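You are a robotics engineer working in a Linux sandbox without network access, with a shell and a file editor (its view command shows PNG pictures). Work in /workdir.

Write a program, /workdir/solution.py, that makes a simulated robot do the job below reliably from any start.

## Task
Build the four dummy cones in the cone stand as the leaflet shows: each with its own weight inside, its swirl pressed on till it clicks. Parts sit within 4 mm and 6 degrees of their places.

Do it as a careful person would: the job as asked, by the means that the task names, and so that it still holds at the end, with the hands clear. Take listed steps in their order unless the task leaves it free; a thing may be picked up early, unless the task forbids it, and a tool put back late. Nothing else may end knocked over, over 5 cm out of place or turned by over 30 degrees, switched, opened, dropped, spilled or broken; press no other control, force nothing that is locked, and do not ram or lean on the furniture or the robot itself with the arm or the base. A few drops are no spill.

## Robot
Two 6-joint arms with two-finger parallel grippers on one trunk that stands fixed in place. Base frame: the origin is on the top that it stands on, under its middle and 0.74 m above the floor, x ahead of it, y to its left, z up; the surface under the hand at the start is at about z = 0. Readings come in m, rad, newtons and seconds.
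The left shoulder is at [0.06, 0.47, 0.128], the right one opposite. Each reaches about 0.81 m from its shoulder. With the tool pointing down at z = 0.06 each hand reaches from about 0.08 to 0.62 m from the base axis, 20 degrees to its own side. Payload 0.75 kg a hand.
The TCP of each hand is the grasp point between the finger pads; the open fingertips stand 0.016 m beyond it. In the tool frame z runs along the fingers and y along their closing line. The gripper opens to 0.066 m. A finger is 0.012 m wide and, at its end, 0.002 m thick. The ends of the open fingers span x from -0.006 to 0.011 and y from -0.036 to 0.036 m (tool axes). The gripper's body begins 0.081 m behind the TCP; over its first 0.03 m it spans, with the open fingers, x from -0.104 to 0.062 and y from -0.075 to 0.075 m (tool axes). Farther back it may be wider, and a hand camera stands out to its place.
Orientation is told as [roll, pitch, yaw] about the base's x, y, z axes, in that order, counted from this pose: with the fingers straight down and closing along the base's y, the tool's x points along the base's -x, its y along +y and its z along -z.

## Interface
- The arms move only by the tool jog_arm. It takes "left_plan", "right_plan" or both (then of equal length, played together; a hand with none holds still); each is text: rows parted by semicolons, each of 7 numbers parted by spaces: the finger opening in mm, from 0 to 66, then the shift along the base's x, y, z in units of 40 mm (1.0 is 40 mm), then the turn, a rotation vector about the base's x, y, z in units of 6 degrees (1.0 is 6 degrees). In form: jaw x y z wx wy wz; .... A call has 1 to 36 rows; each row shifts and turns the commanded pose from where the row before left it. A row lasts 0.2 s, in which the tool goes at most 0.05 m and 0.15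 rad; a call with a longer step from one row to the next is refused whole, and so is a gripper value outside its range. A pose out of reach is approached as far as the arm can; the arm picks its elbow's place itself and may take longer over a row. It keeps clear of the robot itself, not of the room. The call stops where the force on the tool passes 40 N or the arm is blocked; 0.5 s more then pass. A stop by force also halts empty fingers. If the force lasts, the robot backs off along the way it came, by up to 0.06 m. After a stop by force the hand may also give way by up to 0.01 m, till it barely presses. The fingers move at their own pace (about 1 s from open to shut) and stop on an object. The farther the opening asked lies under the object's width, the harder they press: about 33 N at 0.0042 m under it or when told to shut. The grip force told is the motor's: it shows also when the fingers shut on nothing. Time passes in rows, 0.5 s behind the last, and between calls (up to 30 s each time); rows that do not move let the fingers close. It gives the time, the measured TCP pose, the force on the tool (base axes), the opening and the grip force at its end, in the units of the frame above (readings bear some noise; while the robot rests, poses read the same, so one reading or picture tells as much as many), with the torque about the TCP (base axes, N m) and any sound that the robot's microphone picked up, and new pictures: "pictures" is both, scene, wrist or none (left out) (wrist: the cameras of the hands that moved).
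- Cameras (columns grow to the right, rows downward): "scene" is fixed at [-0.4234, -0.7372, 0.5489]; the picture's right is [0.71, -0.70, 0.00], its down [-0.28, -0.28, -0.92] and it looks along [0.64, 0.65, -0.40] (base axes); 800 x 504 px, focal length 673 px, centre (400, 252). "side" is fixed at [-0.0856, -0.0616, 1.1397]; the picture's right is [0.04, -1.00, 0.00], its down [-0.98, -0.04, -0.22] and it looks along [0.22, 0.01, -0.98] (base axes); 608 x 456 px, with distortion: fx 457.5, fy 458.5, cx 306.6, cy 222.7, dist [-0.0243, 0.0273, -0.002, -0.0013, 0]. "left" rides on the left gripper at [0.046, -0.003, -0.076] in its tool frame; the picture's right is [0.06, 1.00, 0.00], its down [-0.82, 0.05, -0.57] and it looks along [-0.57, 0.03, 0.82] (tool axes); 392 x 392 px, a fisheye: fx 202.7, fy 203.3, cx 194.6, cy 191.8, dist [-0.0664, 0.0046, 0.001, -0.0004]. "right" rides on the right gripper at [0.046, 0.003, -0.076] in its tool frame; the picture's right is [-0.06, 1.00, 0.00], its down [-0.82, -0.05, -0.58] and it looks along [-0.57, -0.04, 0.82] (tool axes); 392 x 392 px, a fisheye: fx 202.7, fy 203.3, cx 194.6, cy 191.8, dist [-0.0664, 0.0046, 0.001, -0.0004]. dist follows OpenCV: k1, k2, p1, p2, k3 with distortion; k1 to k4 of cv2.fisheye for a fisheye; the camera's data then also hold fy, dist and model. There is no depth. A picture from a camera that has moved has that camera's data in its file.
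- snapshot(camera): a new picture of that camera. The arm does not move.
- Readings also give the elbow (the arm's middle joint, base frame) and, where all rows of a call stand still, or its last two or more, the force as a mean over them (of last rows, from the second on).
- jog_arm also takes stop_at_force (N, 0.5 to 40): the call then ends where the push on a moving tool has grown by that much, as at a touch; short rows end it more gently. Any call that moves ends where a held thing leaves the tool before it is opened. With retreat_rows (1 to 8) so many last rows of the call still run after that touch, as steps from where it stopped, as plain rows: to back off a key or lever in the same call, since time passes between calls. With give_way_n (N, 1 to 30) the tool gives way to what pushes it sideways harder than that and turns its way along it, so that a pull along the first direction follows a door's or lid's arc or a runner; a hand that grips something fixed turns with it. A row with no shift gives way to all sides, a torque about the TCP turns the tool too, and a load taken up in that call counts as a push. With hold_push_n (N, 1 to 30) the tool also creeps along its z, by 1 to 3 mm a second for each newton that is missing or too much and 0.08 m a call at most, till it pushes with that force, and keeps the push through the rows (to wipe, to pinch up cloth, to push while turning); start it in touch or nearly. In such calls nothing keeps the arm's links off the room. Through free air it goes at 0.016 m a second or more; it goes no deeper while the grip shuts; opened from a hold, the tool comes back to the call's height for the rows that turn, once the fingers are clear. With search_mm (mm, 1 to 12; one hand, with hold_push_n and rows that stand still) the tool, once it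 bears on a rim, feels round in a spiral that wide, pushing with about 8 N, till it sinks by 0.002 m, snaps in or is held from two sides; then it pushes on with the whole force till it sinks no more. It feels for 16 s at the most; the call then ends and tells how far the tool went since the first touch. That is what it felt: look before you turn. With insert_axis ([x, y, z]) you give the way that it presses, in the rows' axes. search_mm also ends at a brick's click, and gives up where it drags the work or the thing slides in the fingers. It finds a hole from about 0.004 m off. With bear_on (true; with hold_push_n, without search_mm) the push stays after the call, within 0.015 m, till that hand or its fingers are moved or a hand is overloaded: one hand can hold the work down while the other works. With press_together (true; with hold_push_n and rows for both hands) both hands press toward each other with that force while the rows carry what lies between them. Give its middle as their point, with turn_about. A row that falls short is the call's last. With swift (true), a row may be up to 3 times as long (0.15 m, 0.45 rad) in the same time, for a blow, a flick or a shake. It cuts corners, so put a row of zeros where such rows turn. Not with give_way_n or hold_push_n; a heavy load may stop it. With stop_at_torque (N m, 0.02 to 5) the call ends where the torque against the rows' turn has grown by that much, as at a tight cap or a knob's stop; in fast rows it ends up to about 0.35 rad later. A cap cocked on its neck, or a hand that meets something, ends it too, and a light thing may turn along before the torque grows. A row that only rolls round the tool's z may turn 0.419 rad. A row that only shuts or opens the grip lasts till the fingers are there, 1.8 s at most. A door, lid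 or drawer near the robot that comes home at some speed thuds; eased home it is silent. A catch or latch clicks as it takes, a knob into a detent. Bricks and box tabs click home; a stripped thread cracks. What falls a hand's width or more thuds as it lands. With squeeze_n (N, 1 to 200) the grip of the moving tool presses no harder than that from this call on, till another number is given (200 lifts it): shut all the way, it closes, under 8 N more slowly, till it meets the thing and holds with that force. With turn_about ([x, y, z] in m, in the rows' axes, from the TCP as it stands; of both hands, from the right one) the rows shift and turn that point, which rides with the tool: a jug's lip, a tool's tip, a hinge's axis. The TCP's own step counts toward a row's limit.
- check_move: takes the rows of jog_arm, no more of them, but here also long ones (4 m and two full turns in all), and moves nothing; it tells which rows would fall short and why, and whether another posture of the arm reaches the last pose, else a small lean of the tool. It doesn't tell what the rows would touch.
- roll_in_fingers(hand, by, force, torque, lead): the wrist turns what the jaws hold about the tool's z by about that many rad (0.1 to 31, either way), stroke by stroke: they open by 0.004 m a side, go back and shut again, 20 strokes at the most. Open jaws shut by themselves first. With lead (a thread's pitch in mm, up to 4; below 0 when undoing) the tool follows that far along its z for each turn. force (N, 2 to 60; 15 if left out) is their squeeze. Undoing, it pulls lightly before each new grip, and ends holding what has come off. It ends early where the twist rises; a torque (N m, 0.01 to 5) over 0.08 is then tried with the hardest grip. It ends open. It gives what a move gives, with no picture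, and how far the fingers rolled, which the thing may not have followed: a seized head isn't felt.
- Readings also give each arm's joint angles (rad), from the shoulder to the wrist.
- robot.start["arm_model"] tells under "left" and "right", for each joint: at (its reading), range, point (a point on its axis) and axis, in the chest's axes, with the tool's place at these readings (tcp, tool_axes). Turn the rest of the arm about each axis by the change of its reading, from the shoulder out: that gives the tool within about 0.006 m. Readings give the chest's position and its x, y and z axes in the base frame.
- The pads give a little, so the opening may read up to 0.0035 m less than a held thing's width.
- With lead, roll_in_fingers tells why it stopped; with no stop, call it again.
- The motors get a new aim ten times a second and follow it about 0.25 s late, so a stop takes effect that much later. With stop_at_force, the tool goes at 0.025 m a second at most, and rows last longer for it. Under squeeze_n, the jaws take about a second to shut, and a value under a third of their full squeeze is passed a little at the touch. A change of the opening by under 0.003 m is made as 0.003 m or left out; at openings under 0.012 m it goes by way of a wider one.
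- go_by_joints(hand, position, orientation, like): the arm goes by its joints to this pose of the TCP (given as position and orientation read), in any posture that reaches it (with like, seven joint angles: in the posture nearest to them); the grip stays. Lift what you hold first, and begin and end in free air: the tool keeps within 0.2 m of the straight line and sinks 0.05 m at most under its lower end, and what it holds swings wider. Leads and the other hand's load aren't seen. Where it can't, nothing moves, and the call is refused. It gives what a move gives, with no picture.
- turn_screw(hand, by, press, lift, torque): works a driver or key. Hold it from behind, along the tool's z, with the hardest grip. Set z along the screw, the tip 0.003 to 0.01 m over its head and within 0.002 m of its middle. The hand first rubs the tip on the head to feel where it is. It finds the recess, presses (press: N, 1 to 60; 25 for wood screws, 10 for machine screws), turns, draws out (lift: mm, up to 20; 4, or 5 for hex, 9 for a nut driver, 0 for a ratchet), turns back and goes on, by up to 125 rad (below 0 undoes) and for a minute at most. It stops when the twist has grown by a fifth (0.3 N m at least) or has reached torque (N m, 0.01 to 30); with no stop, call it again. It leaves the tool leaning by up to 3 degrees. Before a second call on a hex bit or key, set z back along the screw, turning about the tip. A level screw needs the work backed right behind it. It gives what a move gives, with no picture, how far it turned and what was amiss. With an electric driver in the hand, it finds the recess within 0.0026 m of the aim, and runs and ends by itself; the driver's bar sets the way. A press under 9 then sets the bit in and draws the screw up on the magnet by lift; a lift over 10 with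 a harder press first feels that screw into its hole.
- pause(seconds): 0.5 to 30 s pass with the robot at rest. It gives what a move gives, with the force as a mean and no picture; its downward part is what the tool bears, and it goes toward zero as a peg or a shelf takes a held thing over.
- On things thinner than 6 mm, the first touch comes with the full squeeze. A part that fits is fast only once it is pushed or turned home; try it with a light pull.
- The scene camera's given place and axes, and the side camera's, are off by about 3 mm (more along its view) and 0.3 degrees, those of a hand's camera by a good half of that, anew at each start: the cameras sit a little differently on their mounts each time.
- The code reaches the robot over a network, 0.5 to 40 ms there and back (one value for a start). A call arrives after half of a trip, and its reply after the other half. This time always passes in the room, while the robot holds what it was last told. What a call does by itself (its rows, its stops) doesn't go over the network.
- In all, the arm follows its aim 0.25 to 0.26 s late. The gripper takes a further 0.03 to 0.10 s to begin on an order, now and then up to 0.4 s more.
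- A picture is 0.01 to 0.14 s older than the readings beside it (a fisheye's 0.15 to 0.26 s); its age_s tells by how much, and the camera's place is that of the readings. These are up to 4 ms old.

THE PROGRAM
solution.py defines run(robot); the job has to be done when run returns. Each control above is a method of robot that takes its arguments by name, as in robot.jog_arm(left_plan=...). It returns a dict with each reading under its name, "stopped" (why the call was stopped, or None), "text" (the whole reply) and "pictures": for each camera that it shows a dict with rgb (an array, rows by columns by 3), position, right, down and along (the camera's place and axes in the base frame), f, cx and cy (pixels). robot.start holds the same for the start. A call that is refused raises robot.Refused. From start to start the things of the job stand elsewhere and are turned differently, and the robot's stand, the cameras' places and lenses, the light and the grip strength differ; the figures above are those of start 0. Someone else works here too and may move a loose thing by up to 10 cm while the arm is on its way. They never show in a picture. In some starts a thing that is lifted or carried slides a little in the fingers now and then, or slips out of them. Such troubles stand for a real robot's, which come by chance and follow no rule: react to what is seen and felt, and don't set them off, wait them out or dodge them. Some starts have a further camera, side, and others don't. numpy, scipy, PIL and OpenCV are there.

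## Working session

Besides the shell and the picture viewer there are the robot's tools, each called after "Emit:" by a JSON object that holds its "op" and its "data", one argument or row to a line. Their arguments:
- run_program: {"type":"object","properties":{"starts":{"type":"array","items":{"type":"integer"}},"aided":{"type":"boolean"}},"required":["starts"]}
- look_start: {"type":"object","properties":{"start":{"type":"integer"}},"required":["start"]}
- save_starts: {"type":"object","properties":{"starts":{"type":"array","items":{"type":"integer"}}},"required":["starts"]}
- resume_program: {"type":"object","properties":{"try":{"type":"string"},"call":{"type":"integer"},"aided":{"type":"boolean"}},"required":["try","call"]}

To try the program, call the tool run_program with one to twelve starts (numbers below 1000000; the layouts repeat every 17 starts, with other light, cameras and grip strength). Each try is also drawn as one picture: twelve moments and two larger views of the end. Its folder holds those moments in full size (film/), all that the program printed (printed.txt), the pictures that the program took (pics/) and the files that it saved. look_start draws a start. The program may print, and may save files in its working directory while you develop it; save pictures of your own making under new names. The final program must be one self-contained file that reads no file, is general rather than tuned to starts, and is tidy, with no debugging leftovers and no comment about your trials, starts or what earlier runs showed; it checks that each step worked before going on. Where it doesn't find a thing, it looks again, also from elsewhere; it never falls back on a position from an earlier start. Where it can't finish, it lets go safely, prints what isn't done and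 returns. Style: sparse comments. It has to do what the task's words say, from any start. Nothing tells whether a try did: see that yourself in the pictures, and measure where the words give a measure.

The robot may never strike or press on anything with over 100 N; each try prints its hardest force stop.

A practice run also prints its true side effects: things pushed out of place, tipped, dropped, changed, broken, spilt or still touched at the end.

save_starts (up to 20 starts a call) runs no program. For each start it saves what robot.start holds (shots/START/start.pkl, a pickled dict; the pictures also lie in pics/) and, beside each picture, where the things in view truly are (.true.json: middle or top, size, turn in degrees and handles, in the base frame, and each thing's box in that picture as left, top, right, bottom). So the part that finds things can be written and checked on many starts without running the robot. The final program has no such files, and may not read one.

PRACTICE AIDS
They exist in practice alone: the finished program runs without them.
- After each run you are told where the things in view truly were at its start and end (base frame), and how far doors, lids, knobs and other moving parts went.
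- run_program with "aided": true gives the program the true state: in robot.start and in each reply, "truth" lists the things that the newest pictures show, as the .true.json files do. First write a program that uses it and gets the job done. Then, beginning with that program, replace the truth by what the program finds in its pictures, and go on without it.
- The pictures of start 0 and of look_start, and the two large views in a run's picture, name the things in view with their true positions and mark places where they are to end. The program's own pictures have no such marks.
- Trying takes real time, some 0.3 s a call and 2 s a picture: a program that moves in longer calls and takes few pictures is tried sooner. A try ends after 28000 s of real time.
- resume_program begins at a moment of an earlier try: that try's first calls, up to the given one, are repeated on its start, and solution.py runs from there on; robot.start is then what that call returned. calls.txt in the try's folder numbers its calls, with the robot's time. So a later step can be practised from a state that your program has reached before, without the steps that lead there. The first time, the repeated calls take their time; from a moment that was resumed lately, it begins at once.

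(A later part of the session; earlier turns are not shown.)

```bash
            for name in fixtures:
                lever = points - self.fixture(name, state)[:3, 3]
                J[:, self.blocks[name]] = (np.c_[slopes[:, :2], np.cross(lever, slopes)[:, 2]]
                                           * (owner == name)[:, None])
            step = np.zeros(len(state))
            for power in 1, 1, 2, 2:
                weight = strength / (1 + ((error - J @ step) * 2.5 / (reach or 999)) ** 2) ** power
                normal = J.T @ (J * weight[:, None]) + information
                step = np.linalg.solve(normal, J.T @ (weight * error) - information @ (state - start))
            state = state + step
            picture.pose = camera(state[own])
        good = (strength > 0) & (abs(error - J @ step) < .8)
        match = {name: (good[owner == name].sum() / max(visible[owner == name].sum(), 1),
                        good[owner == name].sum()) for name in fixtures}
        return state, np.linalg.inv(normal), match

    def accept(self, state, covariance):
        self.state, self.covariance = state, covariance
        for arm in self.arms:
            arm.errors = state[self.blocks[arm]]

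    def lock_on(self, arm, picture):
        """Searches the whole picture for the stand."""
        rough, results = picture.pose, []
        for guess, _ in picture.stand_guesses():
            picture.pose, start = rough, self.state.copy()
            if "stand" not in self.fixtures:
                start[self.blocks["stand"]] = guess
            anchors = picture.project(carried(flat_pose(*guess), STAND_EDGES[:, :3]))
            results.append(self.adjust(arm, picture, start, {**self.fixtures, "stand": STAND_EDGES},
                                       (6, 5, 4, 3, 3, 2, 2), anchors))
            if results[-1][2]["stand"][0] > .75:
                break
        state, covariance, match = max(results, key=lambda result: np.prod(result[2]["stand"]))
        _note('lock', arm.side, fmt(match))  # DEV
        if match["stand"][0] > .6 and match["stand"][1] > 80:
            self.accept(state, covariance)
            self.fixtures["stand"], arm.calibrated = STAND_EDGES, True

    def find_rack(self, arm, picture):
        fixtures = {**self.fixtures, "rack": RACK_EDGES}
        guess, score = picture.rack_guesses()[0]
        start = self.state.copy()
        start[self.blocks["rack"]] = guess
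        state, covariance, match = self.adjust(arm, picture, start, fixtures, (4, 3, 2, 2))
        _note('rack', round(score, 2), fmt(match))  # DEV
        if score > .4 and match["rack"][0] > .5 and match["rack"][1] > 22:
            self.accept(state, covariance)
            self.fixtures = fixtures

    def name_weights(self, picture):
        """Tells the weights in the rack apart by their colours."""
        posts = [Part("steel", self.fixture("rack") @ pose((0, y, RACK_FLOOR))) for y in POCKETS]
        masks = [picture.coloured(name) for name in WEIGHTS]
        for votes, post in zip(self.pocket_votes, posts):
            rows, columns, rays = picture.around(post.middle, .06)
            own = post.covers(picture.eye, rays, grow=-.003) & (picture.clear[rows, columns] > 0)
            for other in posts:
                if other is not post:
                    own &= ~other.covers(picture.eye, rays)
            if own.sum() > 8:
                votes += [mask[rows, columns][own].mean() for mask in masks]
        pockets, names = linear_sum_assignment(-self.pocket_votes)
        _note('votes', (self.pocket_votes * 10).ravel())  # DEV
        if self.pocket_votes[pockets, names].min() > .4:
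            self.parts += [Part(WEIGHTS[n], posts[p].pose, "rack") for p, n in zip(pockets, names)]
            self.pocket_votes = None

    def locate_camera(self, arm, picture):
        """Improves the arm's calibration from the fixtures that a hand picture shows."""
        local = np.arange(len(self.state))[self.blocks[arm]][-6:]
        self.state[local] = self.covariance[local] = self.covariance[:, local] = 0
        self.covariance[local, local] = ARM_SPREAD[-6:] ** 2
        if arm.calibrated:
            unsure = np.sqrt(np.diag(self.covariance)[self.blocks[arm]][3:6]).max() > .008
            state, covariance, match = self.adjust(arm, picture, self.state, self.fixtures,
                                                   (8, 6, 4, 3, 2, 2) if unsure else (3, 2, 2))
            _note('track', arm.side, unsure, fmt(match), state[local] * 1e3)  # DEV
            if match["stand"][0] > .55 and match["stand"][1] > 25:
                self.accept(state, covariance)
        else:
            self.lock_on(arm, picture)
        self.accept(self.state, self.covariance)
        picture.pose = arm.tool @ arm.mount
        if arm.calibrated and "rack" not in self.fixtures:
            self.find_rack(arm, picture)
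            picture.pose = arm.tool @ arm.mount
        if arm.calibrated and "rack" in self.fixtures and self.pocket_votes is not None:
            self.name_weights(picture)

    def find_leaflet(self, picture):
        guess, match = picture.leaflet_guess()
        _note('leaflet', guess * [1e3, 1e3, 57.3], round(match, 2))  # DEV
        if match > self.leaflet_match:
            self.leaflet, self.leaflet_match = flat_pose(*guess), match

    def leaflet_distance(self, points):
        if self.leaflet is None:
            return np.ones(points.shape[:-1])
        local = carried(inverse(self.leaflet), points)
        face = unit(LEAFLET_SLOPE[::-1] * (-1, 1, 1))
        return np.maximum(local @ face, box_distance(local, (0, -LEAFLET_HALF, -1),
                                                     (.195, LEAFLET_HALF, LEAFLET_SLOPE[2])))

    def fixture_distance(self, points):
        """Distance to all that is not a part: stand, rack, leaflet, camera mast and arm bases."""
        mast = unit(np.array([-.4, 0, 1]))
        distances = [self.leaflet_distance(points) - .006,
                     np.linalg.norm(points - (points @ mast)[..., None] * mast, axis=-1) - .04]
        posts = [((0, 0), .052, .1)] + [(arm.shoulder[:2], radius, top) for arm in self.arms
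                                        for radius, top in ((.068, .16), (.105, .012))]
        for centre, radius, top in posts:
            radial = np.linalg.norm(points[..., :2] - centre, axis=-1) - radius
            distances.append(np.maximum(radial, points[..., 2] - top))
        boxes = {"stand": [((-.056, -.167, -1), (.035, .167, STAND_TOP)),
                           ((-.056, -.187, -1), (.035, .187, .005))],
                 "rack": [((-.019, -.109, -1), (.019, .109, RACK_TOP)),
                          ((-.012, -.13, -1), (.012, .13, .005))]}
        for name in self.fixtures:
            local = carried(inverse(self.fixture(name)), points)
            distances += [box_distance(local, low, high) for low, high in boxes[name]]
        return np.min(distances, 0)

    def distance(self, points, but=()):
        return np.min([self.fixture_distance(points)]
                      + [part.distance(points) for part in self.parts if part not in but], 0)

    def votes(self, picture, part, mask, radius=.075):
        """Rays near the part: +1 where they show its colour, 0 where blocked, else -1."""
        rows, columns, rays = picture.around(part.middle, radius)
        points = picture.eye + rays * np.linalg.norm(part.middle - picture.eye)
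        blocked = picture.clear[rows, columns] == 0
        others = [p for p in self.parts if p is not part and (p.name != part.name or p.place != "bench")]
        behind = blocked.copy()
        for other in others:
            behind |= other.covers(picture.eye, points - picture.eye, 1.1, .001)
        votes = np.where(mask[rows, columns] & ~blocked, 1., np.where(behind, 0., -1.))
        return rows, columns, rays, votes

    def colour_mask(self, picture, name):
        mask = picture.coloured(name)
        if name == "cone":
            mask |= (picture.light < -1.1) & (picture.chroma > .12) & (abs(picture.hue - 35) < 45)
        mask = (mask & (picture.clear > 0)).astype(np.uint8)
        mask = cv2.morphologyEx(mask, cv2.MORPH_OPEN, np.ones((3, 3)))
        contours, _ = cv2.findContours(mask, cv2.RETR_EXTERNAL, cv2.CHAIN_APPROX_SIMPLE)
        return cv2.drawContours(mask, contours, -1, 1, -1) > 0

    def detect(self, picture, name):
        """Parts of that name which the picture shows loose on the bench."""
        mask = self.colour_mask(picture, name)
        rows, columns = np.nonzero(mask)
        rays = picture.rays_at(rows, columns)
        for part in self.parts:
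            if part.place != "bench":
                known = part.covers(picture.eye, rays, grow=.003 if picture.fisheye else .008)
                mask[rows[known], columns[known]] = False
        unexplained, found = mask.astype(np.uint8), []
        for _ in range(12):
            depth = cv2.distanceTransform(unexplained, cv2.DIST_L2, 3)
            row, column = np.unravel_index(depth.argmax(), depth.shape)
            if depth[row, column] < 4:
                break
            cv2.circle(unexplained, (int(column), int(row)), int(2 * depth[row, column]), 0, -1)
            part = Part(name, np.eye(4))
            widest = .06 if name == "cone" else .025
            spot = picture.at_height(picture.rays_at(row, column), widest)
            scale = np.linalg.norm(spot - picture.eye) / picture.focal[0]
            if ((spot[:2] < BENCH[0]).any() or (spot[:2] > BENCH[1]).any()
                    or depth[row, column] * scale < .4 * part.radius
                    or self.leaflet_distance(spot) < -.01):
                continue
            part.pose = pose(spot * (1, 1, 0))
            rows, columns, rays, votes = self.votes(picture, part, mask)
            picture.climb(part, rays, votes, .002 * np.eye(6)[:2])
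            inside = votes[part.covers(picture.eye, rays)]
            fill, shown = (inside > 0).sum() / max((inside != 0).sum(), 1), (inside > 0).sum() / max(len(inside), 1)
            if fill < .65 or shown < .45:
                continue
            own = part.covers(picture.eye, rays, grow=.004)
            hull = cv2.convexHull(np.c_[columns[own], rows[own]].astype(np.int32))
            cv2.fillConvexPoly(unexplained, hull, 0)
            mask = cv2.fillConvexPoly(mask.astype(np.uint8), hull, 0) > 0
            share, _ = picture.fit(part, np.diag([.01, .01, .001, .004, .004, .001]),
                                   lambda points: np.zeros(len(points), bool))
            part.doubt = scale * (3 if picture.fisheye else 8) / (shown * max(share, .1))
            part.seen_in, part.quality = picture, (fill, shown, share)
            found.append(part)
        return found

    def missing(self, picture, part):
        """Whether the picture plainly shows bare bench where the part should be."""
        rows, columns, rays, votes = self.votes(picture, part, picture.coloured(part.name))
        inside = part.covers(picture.eye, rays)
        bare = picture.coloured("steel")[rows, columns] & (votes < 0)
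        points = picture.eye + rays * np.linalg.norm(part.middle - picture.eye)
        bare &= ~self.hidden(picture.eye, points, part)
        return inside.sum() > 30 and bare[inside].mean() > .7

    def update_parts(self, picture):
        """Brings the list of loose cones and swirls up to date with a picture."""
        for name in ("cone",) + SWIRLS:
            for new in self.detect(picture, name):
                same = [p for p in self.parts if p.name == name and p.seen_in is not picture]
                loose = [p for p in same if p.place == "bench"]
                old = min(loose, key=lambda p: np.linalg.norm(p.middle - new.middle), default=None)
                gap = np.linalg.norm(old.middle - new.middle) if old else np.inf
                if old and (gap < .04 or name != "cone"):
                    if new.doubt < 1.5 * old.doubt or gap > 2 * (new.doubt + old.doubt):
                        old.pose, old.doubt, old.quality = new.pose, new.doubt, new.quality
                    old.seen_in = picture
                elif name == "cone" or not any(p.name == name for p in self.parts):
                    self.parts.append(new)
        self.parts = [p for p in self.parts if p.place != "bench" or p.kind == "weight"
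                      or p.seen_in is picture or not self.missing(picture, p)]
E
cat >> dev/harness.py <<'E'
def _note(*a): pass
def fmt(m): return {k: (round(float(v[0]), 2), int(v[1])) for k, v in m.items()}
E
cat > dev/build.sh <<'E'
#!/bin/bash
cd /workdir
if [ "$1" = final ]; then cat src/*.py | grep -v '# DEV$' > solution.py; else cat src/*.py $1 dev/harness.py > solution.py; fi
cat src/*.py dev/harness.py > dev/sol.py
E
chmod +x dev/build.sh; dev/build.sh; cat > dev/t1.py <<'E'
import sol,pickle,time,sys; from sol import *; from trk import load
np.set_printoptions(suppress=True,linewidth=220,precision=1)
class Rb: pass
for s in (4,5,6,14,15,16):
    L,F,things=load(f'/workdir/runs/005_start{s}'); rb=Rb(); rb.start=L[0][1]
    sol._note=lambda *a: print('   ',*a) if a[0]!='track' or a[3]['stand'][0]<.62 else None
    arms=[Arm(rb,'left'),Arm(rb,'right')]; W=World(arms)
    lf=[t for t in L[0][1]['truth']+L[4][1]['truth'] if t['name']=='leaflet'][0]; a=np.radians(lf['yaw']+90)
    print(s,'leaflet',(np.array(lf['centre'][:2])-.0965*np.array([np.cos(a),np.sin(a)]))*1e3,lf['yaw']+90)
    for a in arms: a.picture()
    t0=time.time()
    for i in (3,4):
        p=Picture(list(L[i][1]['pictures'].values())[0]); p.balance(); W.find_leaflet(p); W.update_parts(p)
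    for a,idx in zip(arms,(range(5,11),range(28,34))):
        for i in idx:
            a.read(L[i][1]); p=a.picture(); W.locate_camera(a,p)
            if a.calibrated: W.update_parts(p)
    S=W.fixture('stand'); G=pose(F+[.1345,0,0])@inverse(S)
    print('  t',round(time.time()-t0,1),[round(a.mount_match,2) for a in arms],'stand',twist_between(pose(F+[.1345,0,0]),S)*1e3,[p.name for p in W.parts if p.place=='rack'])
    print('  ',*[(p.name+str(min([((G@p.pose)[:3,3]-o)*1e3 for k,o in things],key=np.linalg.norm))) for p in W.parts])
E
cd dev; OMP_NUM_THREADS=1 python3 t1.py 2>&1 | sed 's/np.float64//g'
```

```text
Traceback (most recent call last):
  File "/workdir/dev/t1.py", line 1, in <module>
    import sol,pickle,time,sys; from sol import *; from trk import load
    ^^^^^^^^^^^^^^^^^^^^^^^^^^
  File "/workdir/dev/sol.py", line 987, in <module>
    _run = run
           ^^^
NameError: name 'run' is not defined
```

```bash
cd /workdir; ls; ls src dev runs; wc -l src/*.py dev/*.py; cat dev/build.sh; cat dev/harness.py
```

```text
dev
pics
runs
shots
solution.py
src
start0
v
dev:
D.pkl
D2.pkl
an.py
base0.py
build.sh
cal1.py
cal2.py
cam.py
col.py
e1.py
fing.py
fr.py
harness.py
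montage.py
show.py
sol.py
t1.py
trk.py

runs:
002_start3
004_start3
005_start14
005_start15
005_start16
005_start4
005_start5
005_start6
006_start8

src:
a_geometry.py
b_picture.py
c_arm.py
d_world.py
   219 src/a_geometry.py
   285 src/b_picture.py
   181 src/c_arm.py
   284 src/d_world.py
    36 dev/an.py
    24 dev/base0.py
    19 dev/cal1.py
    23 dev/cal2.py
    26 dev/cam.py
    26 dev/col.py
    24 dev/e1.py
    36 dev/fing.py
    32 dev/fr.py
    31 dev/harness.py
     8 dev/montage.py
    14 dev/show.py
  1000 dev/sol.py
    20 dev/t1.py
   118 dev/trk.py
  2406 total
#!/bin/bash
cd /workdir
if [ "$1" = final ]; then cat src/*.py | grep -v '# DEV$' > solution.py; else cat src/*.py $1 dev/harness.py > solution.py; fi
cat src/*.py dev/harness.py > dev/sol.py


import pickle as _pickle, time as _time, traceback as _tb
class _Rec:
    def __init__(s, robot):
        s._r = robot; s.start = robot.start; s.Refused = robot.Refused; s.log = [('start', {}, robot.start, 0)]; s.t = _time.process_time()
    def __getattr__(s, name):
        def call(**kw):
            dt = _time.process_time() - s.t
            try:
                r = getattr(s._r, name)(**kw)
            except s.Refused as e:
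                s.log.append((name, kw, 'REFUSED ' + str(e), dt)); raise
            finally:
                s.t = _time.process_time()
            s.log.append((name, kw, r, dt)); return r
        return call
_run = run
def run(robot):
    global _note
    r = _Rec(robot); f = open('notes.txt', 'w')
    def _note(*a): print(len(r.log) - 1, *a, file=f)
    np.set_printoptions(suppress=True, linewidth=220, precision=1)
    try:
        _run(r)
    except Exception:
        _tb.print_exc(file=f); print(_tb.format_exc()[-400:])
    finally:
        f.close(); _pickle.dump(r.log, open('log.pkl', 'wb'))
def _note(*a): pass
def fmt(m): return {k: (round(float(v[0]), 2), int(v[1])) for k, v in m.items()}
```

```bash
cd /workdir; cat src/a_geometry.py src/b_picture.py
```

```text
"""Builds the four dummy cones in their stand: cones, then weights, then swirls."""
import cv2
import numpy as np
from scipy.optimize import linear_sum_assignment

# The leaflet's build, from the stand's 30 g end to its 160 g end.
WEIGHTS = ("black", "blue", "brass", "steel")
SWIRLS = ("cream", "pink", "green", "brown")

# Parts are bodies of revolution: rows of (radius, height) in metres.
PROFILES = {
    "cone": np.array([[.0161, .001], [.0198, .046], [.0268, .0538], [.0273, .075]]),
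    "weight": np.array([[.0088, .0005], [.0088, .0792]]),
    "brass": np.array([[.0088, .0005], [.0088, .02], [.0055, .0205], [.0055, .0595],
                       [.0088, .06], [.0088, .0792]]),
    "swirl": np.array([[.0215, 0], [.0225, .0076], [.0266, .0077], [.027, .022],
                       [.0243, .034], [.0174, .047], [.001, .07]]),
}
CONE_HEIGHT, MOUTH_RADIUS = .076, .0233
STAND_TOP, HOLE_RADIUS = .0405, .0194
HOLES = (.12, .04, -.04, -.12)
RACK_TOP, RACK_FLOOR = .0187, .004
POCKETS = (.09, .03, -.03, -.09)
LEAFLET_HALF, LEAFLET_SLOPE = .21, np.array([.15, 0, .263])
BENCH = np.array([[-.14, -.66], [.72, .66]])

# Hue range in degrees and strength range of the log chroma, with the bench as grey.
COLOURS = {
    "cone": (45, 67, .27, 9), "brass": (67, 88, .40, 9), "blue": (-155, -105, .25, 9),
    "cream": (56, 88, .125, .30), "pink": (-40, 6, .20, 9), "green": (95, 135, .20, 9),
    "brown": (12, 45, .16, 9),
}
UP = np.array([0., 0., 1.])


class Setback(Exception):
    """A step did not work out and may be tried again."""


def unit(v):
    return v / (np.linalg.norm(v, axis=-1, keepdims=True) + 1e-12)


def wrapped(angle):
    return (angle + np.pi) % (2 * np.pi) - np.pi


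def rotation(vector):
    return cv2.Rodrigues(np.array(vector, float))[0]


def pose(position=(0, 0, 0), turn=(0, 0, 0)):
    T = np.eye(4)
    T[:3, :3], T[:3, 3] = rotation(turn), position
    return T


def flat_pose(x, y, yaw):
    return pose((x, y, 0), UP * yaw)


def inverse(T):
    return np.linalg.inv(T)


def carried(T, points):
    return np.asarray(points) @ T[:3, :3].T + T[:3, 3]


def nudged(T, twist, pivot=None):
    """T shifted by twist[:3] and turned by twist[3:] about the pivot, in base axes."""
    pivot = T[:3, 3] if pivot is None else pivot
    move = pose(turn=twist[3:])
    move[:3, 3] = pivot + twist[:3] - move[:3, :3] @ pivot
    return move @ T


def twist_between(A, B):
    return np.r_[B[:3, 3] - A[:3, 3], cv2.Rodrigues(B[:3, :3] @ A[:3, :3].T)[0].ravel()]


def raised(T, height):
    return pose(UP * height) @ T


def lean(T):
    return np.arccos(np.clip(T[2, 2], -1, 1))


def apart(A, B):
    return np.linalg.norm(A[:2, 3] - B[:2, 3])


# Edge models are arrays of rows (point, tangent) that run anticlockwise seen from above.
def circle(centre, radius, count):
    angle = (np.arange(count) + .5) * 2 * np.pi / count
    out = np.stack([np.cos(angle), np.sin(angle), 0 * angle], 1)
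    return np.hstack([np.array(centre) + radius * out, out[:, [1, 0, 2]] * (-1, 1, 1)])


def line(a, b, count, margin=0.):
    a, b = np.array(a, float), np.array(b, float)
    share = margin + (1 - 2 * margin) * (np.arange(count) + .5) / count
    return np.hstack([a + share[:, None] * (b - a), np.tile(unit(b - a), (count, 1))])


def rectangle(x0, x1, y0, y1, z, counts, margin=0.):
    corners = [(x0, y0, z), (x1, y0, z), (x1, y1, z), (x0, y1, z)]
    return np.vstack([line(corners[i], corners[(i + 1) % 4], counts[i % 2], margin)
                      for i in range(4)])


def carried_edges(T, edges):
    return np.hstack([carried(T, edges[:, :3]), edges[:, 3:] @ T[:3, :3].T])


def box_distance(points, low, high):
    beyond = np.maximum(np.array(low) - points, points - np.array(high))
    return np.linalg.norm(np.maximum(beyond, 0), axis=-1) + np.minimum(beyond.max(-1), 0)


def rays_hit(profile, eye, rays, limit=99., grow=0.):
    """Which rays, given in the body's frame, meet it within limit times their length."""
    r0, r1 = profile[:-1, :1] + grow, profile[1:, :1] + grow
    z0, z1 = profile[:-1, 1:], profile[1:, 1:]
    dz = np.where(abs(rays[:, 2]) < 1e-9, 1e-9, rays[:, 2])
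    ta, tb = (z0 - eye[2]) / dz, (z1 - eye[2]) / dz
    near, far = np.maximum(np.minimum(ta, tb), 0), np.minimum(np.maximum(ta, tb), limit)
    slope = (r1 - r0) / (z1 - z0)
    radius, spread = r0 + slope * (eye[2] - z0), slope * dz
    a = rays[:, 0] ** 2 + rays[:, 1] ** 2 - spread ** 2
    b = rays[:, :2] @ eye[:2] - radius * spread
    c = eye[:2] @ eye[:2] - radius ** 2
    inside = False
    for t in near, far, np.clip(-b / np.maximum(a, 1e-12), near, far):
        inside = inside | ((a * t + 2 * b) * t + c < 0)
    return (inside & (near < far)).any(0)


SWATCHES = [np.array([-.0423, y + .0229, STAND_TOP]) for y in HOLES]
STAND_EDGES = np.vstack(
    [rectangle(-.0554, .0346, -.166, .166, STAND_TOP, (8, 30)),
     line((-.0311, -.155, STAND_TOP), (-.0311, .155, STAND_TOP), 20)]
    + [circle((0, y, STAND_TOP), HOLE_RADIUS, 20) for y in HOLES]
    + [rectangle(x - .0067, x + .0067, y - .0067, y + .0067, z, (3, 3), .15)
       for x, y, z in SWATCHES])
RACK_EDGES = rectangle(-.0182, .0182, -.1079, .1079, RACK_TOP, (5, 20), .05)


def finger_section(opening, z):
    """Corners of both fingers' cross-sections at a height of the tool frame."""
    back = min(.0174 - z, .06)
    xs = (-.0012 - .171 * back, .009 + .2 * back)
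    ys = (opening / 2, opening / 2 + .0025 + .48 * back)
    return np.array([[(x, side * y, z) for x in xs for y in ys] for side in (1, -1)])


def finger_edges(opening):
    y = opening / 2
    edges = np.vstack([line((-.0124, y, -.048), (-.0012, y, .0174), 16, .04),
                       line((-.0012, y, .0174), (.0085, y, .0174), 8, .15),
                       line((.0095, y, .016), (.022, y, -.024), 14, .08)])
    return np.vstack([edges, edges * (1, -1, 1, -1, 1, -1)])


class Part:
    """A cone, weight or swirl; its pose has the origin at its foot and z along its axis."""

    def __init__(self, name, T, place="bench"):
        self.name, self.pose, self.place = name, T, place
        self.kind = "weight" if name in WEIGHTS else "swirl" if name in SWIRLS else "cone"
        self.profile = PROFILES.get(name, PROFILES[self.kind])
        self.radius, self.height = self.profile.max(0)
        self.slot = None
        self.doubt = 1.
        self.seen_in = None

    @property
    def middle(self):
        return carried(self.pose, UP * self.height / 2)

    @property
    def upright(self):
        return lean(self.pose) < .3

    def covers(self, eye, rays, limit=99., grow=0.):
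        R = self.pose[:3, :3]
        return rays_hit(self.profile, (eye - self.pose[:3, 3]) @ R, rays @ R, limit, grow)

    def distance(self, points):
        local = (points - self.pose[:3, 3]) @ self.pose[:3, :3]
        z = local[..., 2]
        radial = np.hypot(local[..., 0], local[..., 1]) - np.interp(z, *self.profile.T[::-1])
        axial = np.maximum(-z, z - self.height)
        return (np.hypot(np.maximum(radial, 0), np.maximum(axial, 0))
                + np.minimum(np.maximum(radial, axial), 0))

    def edges(self, eye):
        """The edges seen from the eye, and which of them belong to the outline."""
        eye = carried(inverse(self.pose), eye)
        count = 20 if self.kind == "weight" else 40
        pieces = [circle(UP * z, r, count) for r, z in self.profile if r > .003]
        bearing, distance = np.arctan2(eye[1], eye[0]), np.hypot(*eye[:2]) + 1e-9
        for (r0, z0), (r1, z1) in zip(self.profile[:-1], self.profile[1:]):
            cosine = (r0 + (r1 - r0) / (z1 - z0) * (eye[2] - z0)) / distance
            if abs(cosine) < .98 and z1 - z0 > .005:
                for angle in bearing + np.arccos(cosine) * np.array([1, -1]):
                    out = np.array([np.cos(angle), np.sin(angle), 0])
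                    pieces.append(line(out * r0 + UP * z0, out * r1 + UP * z1,
                                       int(3 + (z1 - z0) / .008)))
        edges = np.vstack(pieces)
        edges = edges[~rays_hit(self.profile, eye, edges[:, :3] - eye, grow=-1e-4)]
        outline = len(edges)
        if eye[2] > self.height + .01 and self.kind == "cone":
            edges = np.vstack([edges, circle(UP * .0753, MOUTH_RADIUS, count)])
        if eye[2] > self.height + .01 and self.kind == "weight":
            top = circle(UP * self.height, self.radius - .0004, count)
            edges = np.vstack([edges, top[top[:, :2] @ eye[:2] > 0]])
        return carried_edges(self.pose, edges), np.arange(len(edges)) < outline


class Picture:
    """A camera picture with its pose, its colour classes and an edge finder."""

    lens_rays = {}

    def __init__(self, data):
        self.rgb = np.asarray(data["rgb"], np.float32)
        self.size = self.rgb.shape[:2]
        self.focal = np.array([data["f"], data.get("fy", data["f"])])
        self.fisheye = data.get("model") == "fisheye"
        self.centre = np.array([data["cx"], data["cy"]]) + .3
        self.dist = np.r_[data.get("dist", ()), np.zeros(5)][:5]
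        u, _, v = np.linalg.svd(np.array([data["right"], data["down"], data["along"]]).T)
        self.pose = pose(data["position"])
        self.pose[:3, :3] = u @ v
        lens = (self.size, *self.focal, *self.centre, *self.dist)
        if lens not in self.lens_rays:
            self.lens_rays[lens] = self.unproject()
        self.rays = self.lens_rays[lens]
        self.clear = np.zeros(self.size, np.uint8)
        if self.fisheye:
            cv2.circle(self.clear, tuple(map(int, self.centre)), int(.98 * self.focal[0]), 1, -1)
        else:
            self.clear[:] = 1

    @property
    def eye(self):
        return self.pose[:3, 3]

    def unproject(self):
        rows, columns = np.indices(self.size)
        pixels = np.stack([columns, rows], -1)
        guess = (pixels - self.centre) / self.focal
        for _ in range(6):
            if self.fisheye:
                angle = np.linalg.norm(guess, axis=-1, keepdims=True)
                rays = np.concatenate([unit(guess) * np.sin(angle), np.cos(angle)], -1)
            else:
                rays = unit(np.concatenate([guess, np.ones((*self.size, 1))], -1))
            guess = guess + (pixels - self.through_lens(rays)) / self.focal
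        return rays

    def through_lens(self, local):
        k = self.dist
        if self.fisheye:
            angle = np.arctan2(np.hypot(local[..., :1], local[..., 1:2]), local[..., 2:])
            bent = angle * np.polyval([k[3], k[2], k[1], k[0], 1], np.minimum(angle, 1.6) ** 2)
            return unit(local[..., :2]) * bent * self.focal + self.centre
        flat = np.clip(local[..., :2] / np.maximum(local[..., 2:], 1e-6), -2, 2)
        r2 = (flat ** 2).sum(-1, keepdims=True)
        skew = k[[3, 2]]
        gain = np.polyval([k[4], k[1], k[0], 1], r2) + 2 * (flat * skew).sum(-1, keepdims=True)
        return (flat * gain + r2 * skew) * self.focal + self.centre

    def project(self, points):
        return self.through_lens((points - self.eye) @ self.pose[:3, :3])

    def rays_at(self, rows, columns):
        return self.rays[rows, columns] @ self.pose[:3, :3].T

    def at_height(self, rays, z):
        return self.eye + rays * (z - self.eye[2]) / np.minimum(rays[..., 2:], -1e-3)

    @staticmethod
    def sample(image, pixels):
        pixels = np.atleast_2d(pixels).astype(np.float32)
        grid = pixels if pixels.ndim == 3 else pixels[None]
        values = cv2.remap(image, grid, None, cv2.INTER_LINEAR)
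        return values if pixels.ndim == 3 else values[0]

    def hide_gripper(self, tool, opening):
        sections = np.array([self.project(carried(tool, finger_section(opening, z)))
                             for z in np.linspace(.0174, -.07, 9)])
        covered = np.zeros(self.size, np.uint8)
        for lower, upper in zip(sections[:-1], sections[1:]):
            for corners in np.concatenate([lower, upper], 1):
                cv2.fillConvexPoly(covered, cv2.convexHull(corners.round().astype(np.int32)), 1)
        covered[self.rays @ (self.pose[:3, :3].T @ tool[:3, :3] @ (.26, 0, 1)) < 0] = 1
        self.clear[cv2.dilate(covered, np.ones((3, 3))) > 0] = 0

    def balance(self):
        """Takes the bench for grey and works out tones and hues from that."""
        soft = cv2.GaussianBlur(self.rgb, (0, 0), .8) + 8
        ground = self.at_height(self.rays[::4, ::4] @ self.pose[:3, :3].T, 0)[..., :2]
        bench = ((ground > BENCH[0] + .1) & (ground < BENCH[1] - .2)).all(-1)
        samples = soft[::4, ::4]
        plain = ((self.clear[::4, ::4] > 0) & (samples.max(-1) < 1.3 * samples.min(-1))
                 & (samples.mean(-1) > 70))
        pool = next(samples[m] for m in (bench & plain, plain, plain | True) if m.sum() > 100)
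        grey = np.median(pool / pool.mean(1, keepdims=True), 0) * np.median(pool.mean(1))
        r, g, b = np.moveaxis(self.rgb * (140 / grey), -1, 0)
        self.tone = np.stack([(r + g + b) / 3, 1.5 * (r - g), 1.5 * ((r + g) / 2 - b)], -1)
        r, g, b = np.moveaxis(np.log(soft / grey), -1, 0)
        self.light = (r + g + b) / 3
        self.hue, self.chroma = np.degrees(np.arctan2(g - b, r - g)), np.hypot(g - b, r - g)

    def coloured(self, name):
        if name == "black":
            return (self.chroma < .16) & (self.light < -.6)
        if name == "steel":
            return (self.chroma < .125) & (self.light >= -.6)
        hue0, hue1, low, high = COLOURS[name]
        return (self.hue > hue0) & (self.hue <= hue1) & (self.chroma > low) & (self.chroma < high)

    def trace(self, edges):
        """Pixels and unit normals of model edges."""
        pixels = self.project(edges[:, :3])
        along = unit(self.project(edges[:, :3] + 1e-4 * edges[:, 3:]) - pixels)
        return pixels, along[:, ::-1] * (-1, 1)

    def slopes(self, points, normals):
        """How many pixels a metre along each base axis moves the points along their normals."""
        shifted = self.project(points[:, None] + 1e-5 * np.eye(3))
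        return ((shifted - self.project(points)[:, None]) * normals[:, None]).sum(-1) / 1e-5

    def find_edges(self, pixels, normals, reach, change=None):
        """The best edge within reach along each normal and its weight.

        Where change is not zero, the tone has to change that way along the normal.
        """
        steps = np.arange(-np.ceil(reach) - 1, np.ceil(reach) + 1.1, .5)
        track = pixels[:, None] + steps[:, None] * normals[:, None]
        aside = .7 * normals[:, None, ::-1] * (1, -1)
        tones = sum(self.sample(self.tone, track + k * aside) for k in (-1, 0, 1)) / 3
        gradient = tones[:, 2:] - tones[:, :-2]
        strength = np.linalg.norm(gradient, axis=2)
        before, here, after = strength[:, :-2], strength[:, 1:-1], strength[:, 2:]
        clear = self.sample(self.clear, track) > 0
        peak = (here >= before) & (here > after) & (here > 4) & clear[:, :-4] & clear[:, 4:]
        if change is not None:
            peak &= (gradient[:, 1:-1] * change[:, None]).sum(-1) >= change.any(1)[:, None]
        steps = steps[2:-2]
        score = peak * np.sqrt(here) * np.exp(-.5 * (steps / reach) ** 2)
        best = np.arange(len(pixels)), score.argmax(1)
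        a, b, c = before[best], here[best], after[best]
        offset = steps[best[1]] + .25 * (a - c) / np.minimum(a - 2 * b + c, -1e-6)
        weight = peak[best] * np.minimum(b / 20, 1)
        return pixels + np.where(peak[best], offset, 0)[:, None] * normals, weight

    def sweep(self, contrasts, count=3, cell=.004):
        """The best flat poses for a pattern of (image, point, fainter point, weight)."""
        xs, ys = (np.arange(low, high, cell) for low, high in zip(BENCH[0], BENCH[1] + (.2, 0)))
        grid = np.stack(np.meshgrid(xs, ys, [0.], indexing="ij"), -1)[:, :, 0]
        pad, maps = int(.3 / cell), {}

        def shifted(image, point):
            key = id(image), round(point[2], 4)
            if key not in maps:
                pixels = self.project(grid + UP * point[2])
                view = np.where(self.sample(self.clear, pixels), self.sample(image, pixels), np.nan)
                maps[key] = np.pad(view, pad, constant_values=np.nan)
            i, j = np.round(point[:2] / cell).astype(int) + pad
            return maps[key][i:i + len(xs), j:j + len(ys)]

        yaws = np.radians(np.arange(-30, 31, 2))
        scores = np.zeros((len(yaws), len(xs), len(ys)), np.float32)
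        for score, yaw in zip(scores, yaws):
            R = rotation(UP * yaw)
            for image, strong, faint, weight in contrasts:
                step = np.clip(shifted(image, R @ strong) - shifted(image, R @ faint), -1, 1)
                score += weight * np.where(np.isnan(step), 0, step)
        best = []
        for _ in range(count):
            k, i, j = np.unravel_index(scores.argmax(), scores.shape)
            best.append((np.array([xs[i], ys[j], yaws[k]]),
                         scores[k, i, j] / sum(c[3] for c in contrasts)))
            scores[:, max(i - 3, 0):i + 4, max(j - 3, 0):j + 4] = 0
        return best

    def stand_guesses(self):
        blue, gold = (cv2.blur(self.coloured(name).astype(np.float32), (5, 5))
                      for name in ("blue", "brass"))
        light = cv2.blur(self.light, (3, 3)) / .3
        contrasts = []
        for aside in np.array([(.017, 0, 0), (-.017, 0, 0), (0, .017, 0), (0, -.017, 0)]):
            contrasts += [(blue, SWATCHES[1], SWATCHES[1] + aside, 2),
                          (gold, SWATCHES[2], SWATCHES[2] + aside, 2),
                          (light, SWATCHES[0] + .7 * aside, SWATCHES[0], 1)]
            contrasts += [(light, 1.6 * aside + (0, y, STAND_TOP),
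                           .6 * aside + (0, y, STAND_TOP), .5) for y in HOLES]
        return self.sweep(contrasts)

    def rack_guesses(self):
        marked = np.clip(np.maximum(self.chroma / .4, -self.light / .8), 0, 1)
        light = self.light / .15
        contrasts = []
        for side in 1, -1:
            contrasts += [(marked, (0, y, z), (side * .03, y, z), 1)
                          for y in POCKETS for z in (.03, .08)]
            contrasts += [(light, (side * .013, y, RACK_TOP), (side * .025, y, RACK_TOP), 1)
                          for y in np.linspace(-.1, .1, 9)]
            contrasts += [(light, (side * .014, y, RACK_TOP), (side * .016, y * 1.12, RACK_TOP), 1)
                          for y in (.103, -.103)]
        return self.sweep(contrasts)

    def leaflet_guess(self):
        paper = np.minimum(self.light, .3) / .2 + np.clip(self.tone[..., 2], -15, 15) / 15
        contrasts = [(paper, (.006, y, 0), (-.008, y, 0), 1) for y in np.linspace(-.2, .2, 15)]
        for side in 1, -1:
            for share in .05, .15, .3, .45, .6:
                rim = share * LEAFLET_SLOPE + (0, side * LEAFLET_HALF, 0)
                contrasts.append((paper, rim - (0, side * .004, 0), rim + (0, side * .01, 0), 1))
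        for y in .135, 0, -.135:
            drawing = .22 * LEAFLET_SLOPE + (0, y, 0)
            contrasts.append((paper, drawing - .17 * LEAFLET_SLOPE, drawing, 1))
        return self.sweep(contrasts, 1)[0]

    def around(self, point, radius, count=1500):
        """Rows, columns and rays of about count pixels that look near a point."""
        towards = (point - self.eye) @ self.pose[:3, :3]
        angle = np.arctan(radius / np.linalg.norm(towards))
        step = max(1, int(angle * self.focal[0] * np.sqrt(np.pi / count) + .5))
        rows, columns = np.nonzero(self.rays[::step, ::step] @ unit(towards) > np.cos(angle))
        rows, columns = rows * step, columns * step
        return rows, columns, self.rays_at(rows, columns)

    def climb(self, part, rays, votes, moves, pivot=None, scales=(4, 2, 1)):
        """Moves the part by the given twists till its silhouette gathers the most votes."""
        pivot = UP * part.height / 2 if pivot is None else pivot
        best = votes[part.covers(self.eye, rays)].sum()
        for scale in scales:
            for move in [*moves, *-moves] * 2:
                for _ in range(8):
                    before = part.pose
                    part.pose = nudged(before, scale * move, carried(before, pivot))
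                    score = votes[part.covers(self.eye, rays)].sum()
                    if score <= best:
                        part.pose = before
                        break
                    best = score
        return best

    def fit(self, part, spread, hidden, pivot=None, prior=None, reaches=(5, 3, 2, 2)):
        """Fits the part to its edges; the columns of spread are the prior's one-sigma twists.

        Gives the share of the visible edges that were found, and how many those are.
        """
        pivot = pose(UP * part.height / 2 if pivot is None else pivot)
        prior = (part.pose if prior is None else prior) @ pivot
        stiffness = np.linalg.inv(spread @ spread.T)
        tint = np.zeros(3)
        if part.name in COLOURS and part.kind != "weight":
            hue = np.radians(np.mean(COLOURS[part.name][:2]))
            tint = unit(np.array([0, np.cos(hue), np.cos(hue) / 2 + np.sin(hue)]))
        for reach in reaches:
            edges, outline = part.edges(self.eye)
            pixels, normals = self.trace(edges)
            keep = (self.sample(self.clear, pixels) > 0) & ~hidden(edges[:, :3])
            if keep.sum() < 8:
                return 0., 0
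            points, pixels, normals = edges[keep, :3], pixels[keep], normals[keep]
            outward = np.sign(((pixels - self.project(part.middle)) * normals).sum(1))
            change = -(outward * outline[keep])[:, None] * tint
            found, strength = self.find_edges(pixels, normals, reach, change)
            error = ((found - pixels) * normals).sum(1)
            slopes, centre = self.slopes(points, normals), (part.pose @ pivot)[:3, 3]
            J = np.hstack([slopes, np.cross(points - centre, slopes)])
            drift, step = twist_between(prior, part.pose @ pivot), np.zeros(6)
            for _ in range(4):
                weight = strength / (1 + ((error - J @ step) * 3 / reach) ** 2) * (2 / reach) ** 2
                step = np.linalg.solve(J.T @ (J * weight[:, None]) + stiffness,
                                       J.T @ (weight * error) - stiffness @ drift)
            part.pose = nudged(part.pose, step, centre)
        good = (strength > 0) & (abs(error - J @ step) < (1.6 if part.kind == "swirl" else 1))
        return good.mean(), good.sum()

    def fit_fingers(self, opening):
        """Shifts the camera, posed in the tool frame, till the fingers match."""
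        edges = finger_edges(opening)
        points, start = edges[:, :3], self.eye.copy()
        for reach in 14, 8, 4, 2, 2:
            pixels, normals = self.trace(edges)
            inside = self.project(points * (0, 1, 0) + (.004, 0, -.01))
            outward = np.sign(((pixels - inside) * normals).sum(1))
            found, strength = self.find_edges(pixels, normals, reach, np.outer(outward, (.1, 0, 0)))
            error, J = ((found - pixels) * normals).sum(1), -self.slopes(points, normals)
            step = np.zeros(3)
            for _ in range(5):
                weight = strength / (1 + ((error - J @ step) * 3 / reach) ** 2)
                step = np.linalg.solve(J.T @ (J * weight[:, None]) + np.eye(3) / .003 ** 2,
                                       J.T @ (weight * error) - (self.eye - start) / .003 ** 2)
            self.pose = pose(step) @ self.pose
        return np.mean((strength > 0) & (abs(error - J @ step) < 1))
```

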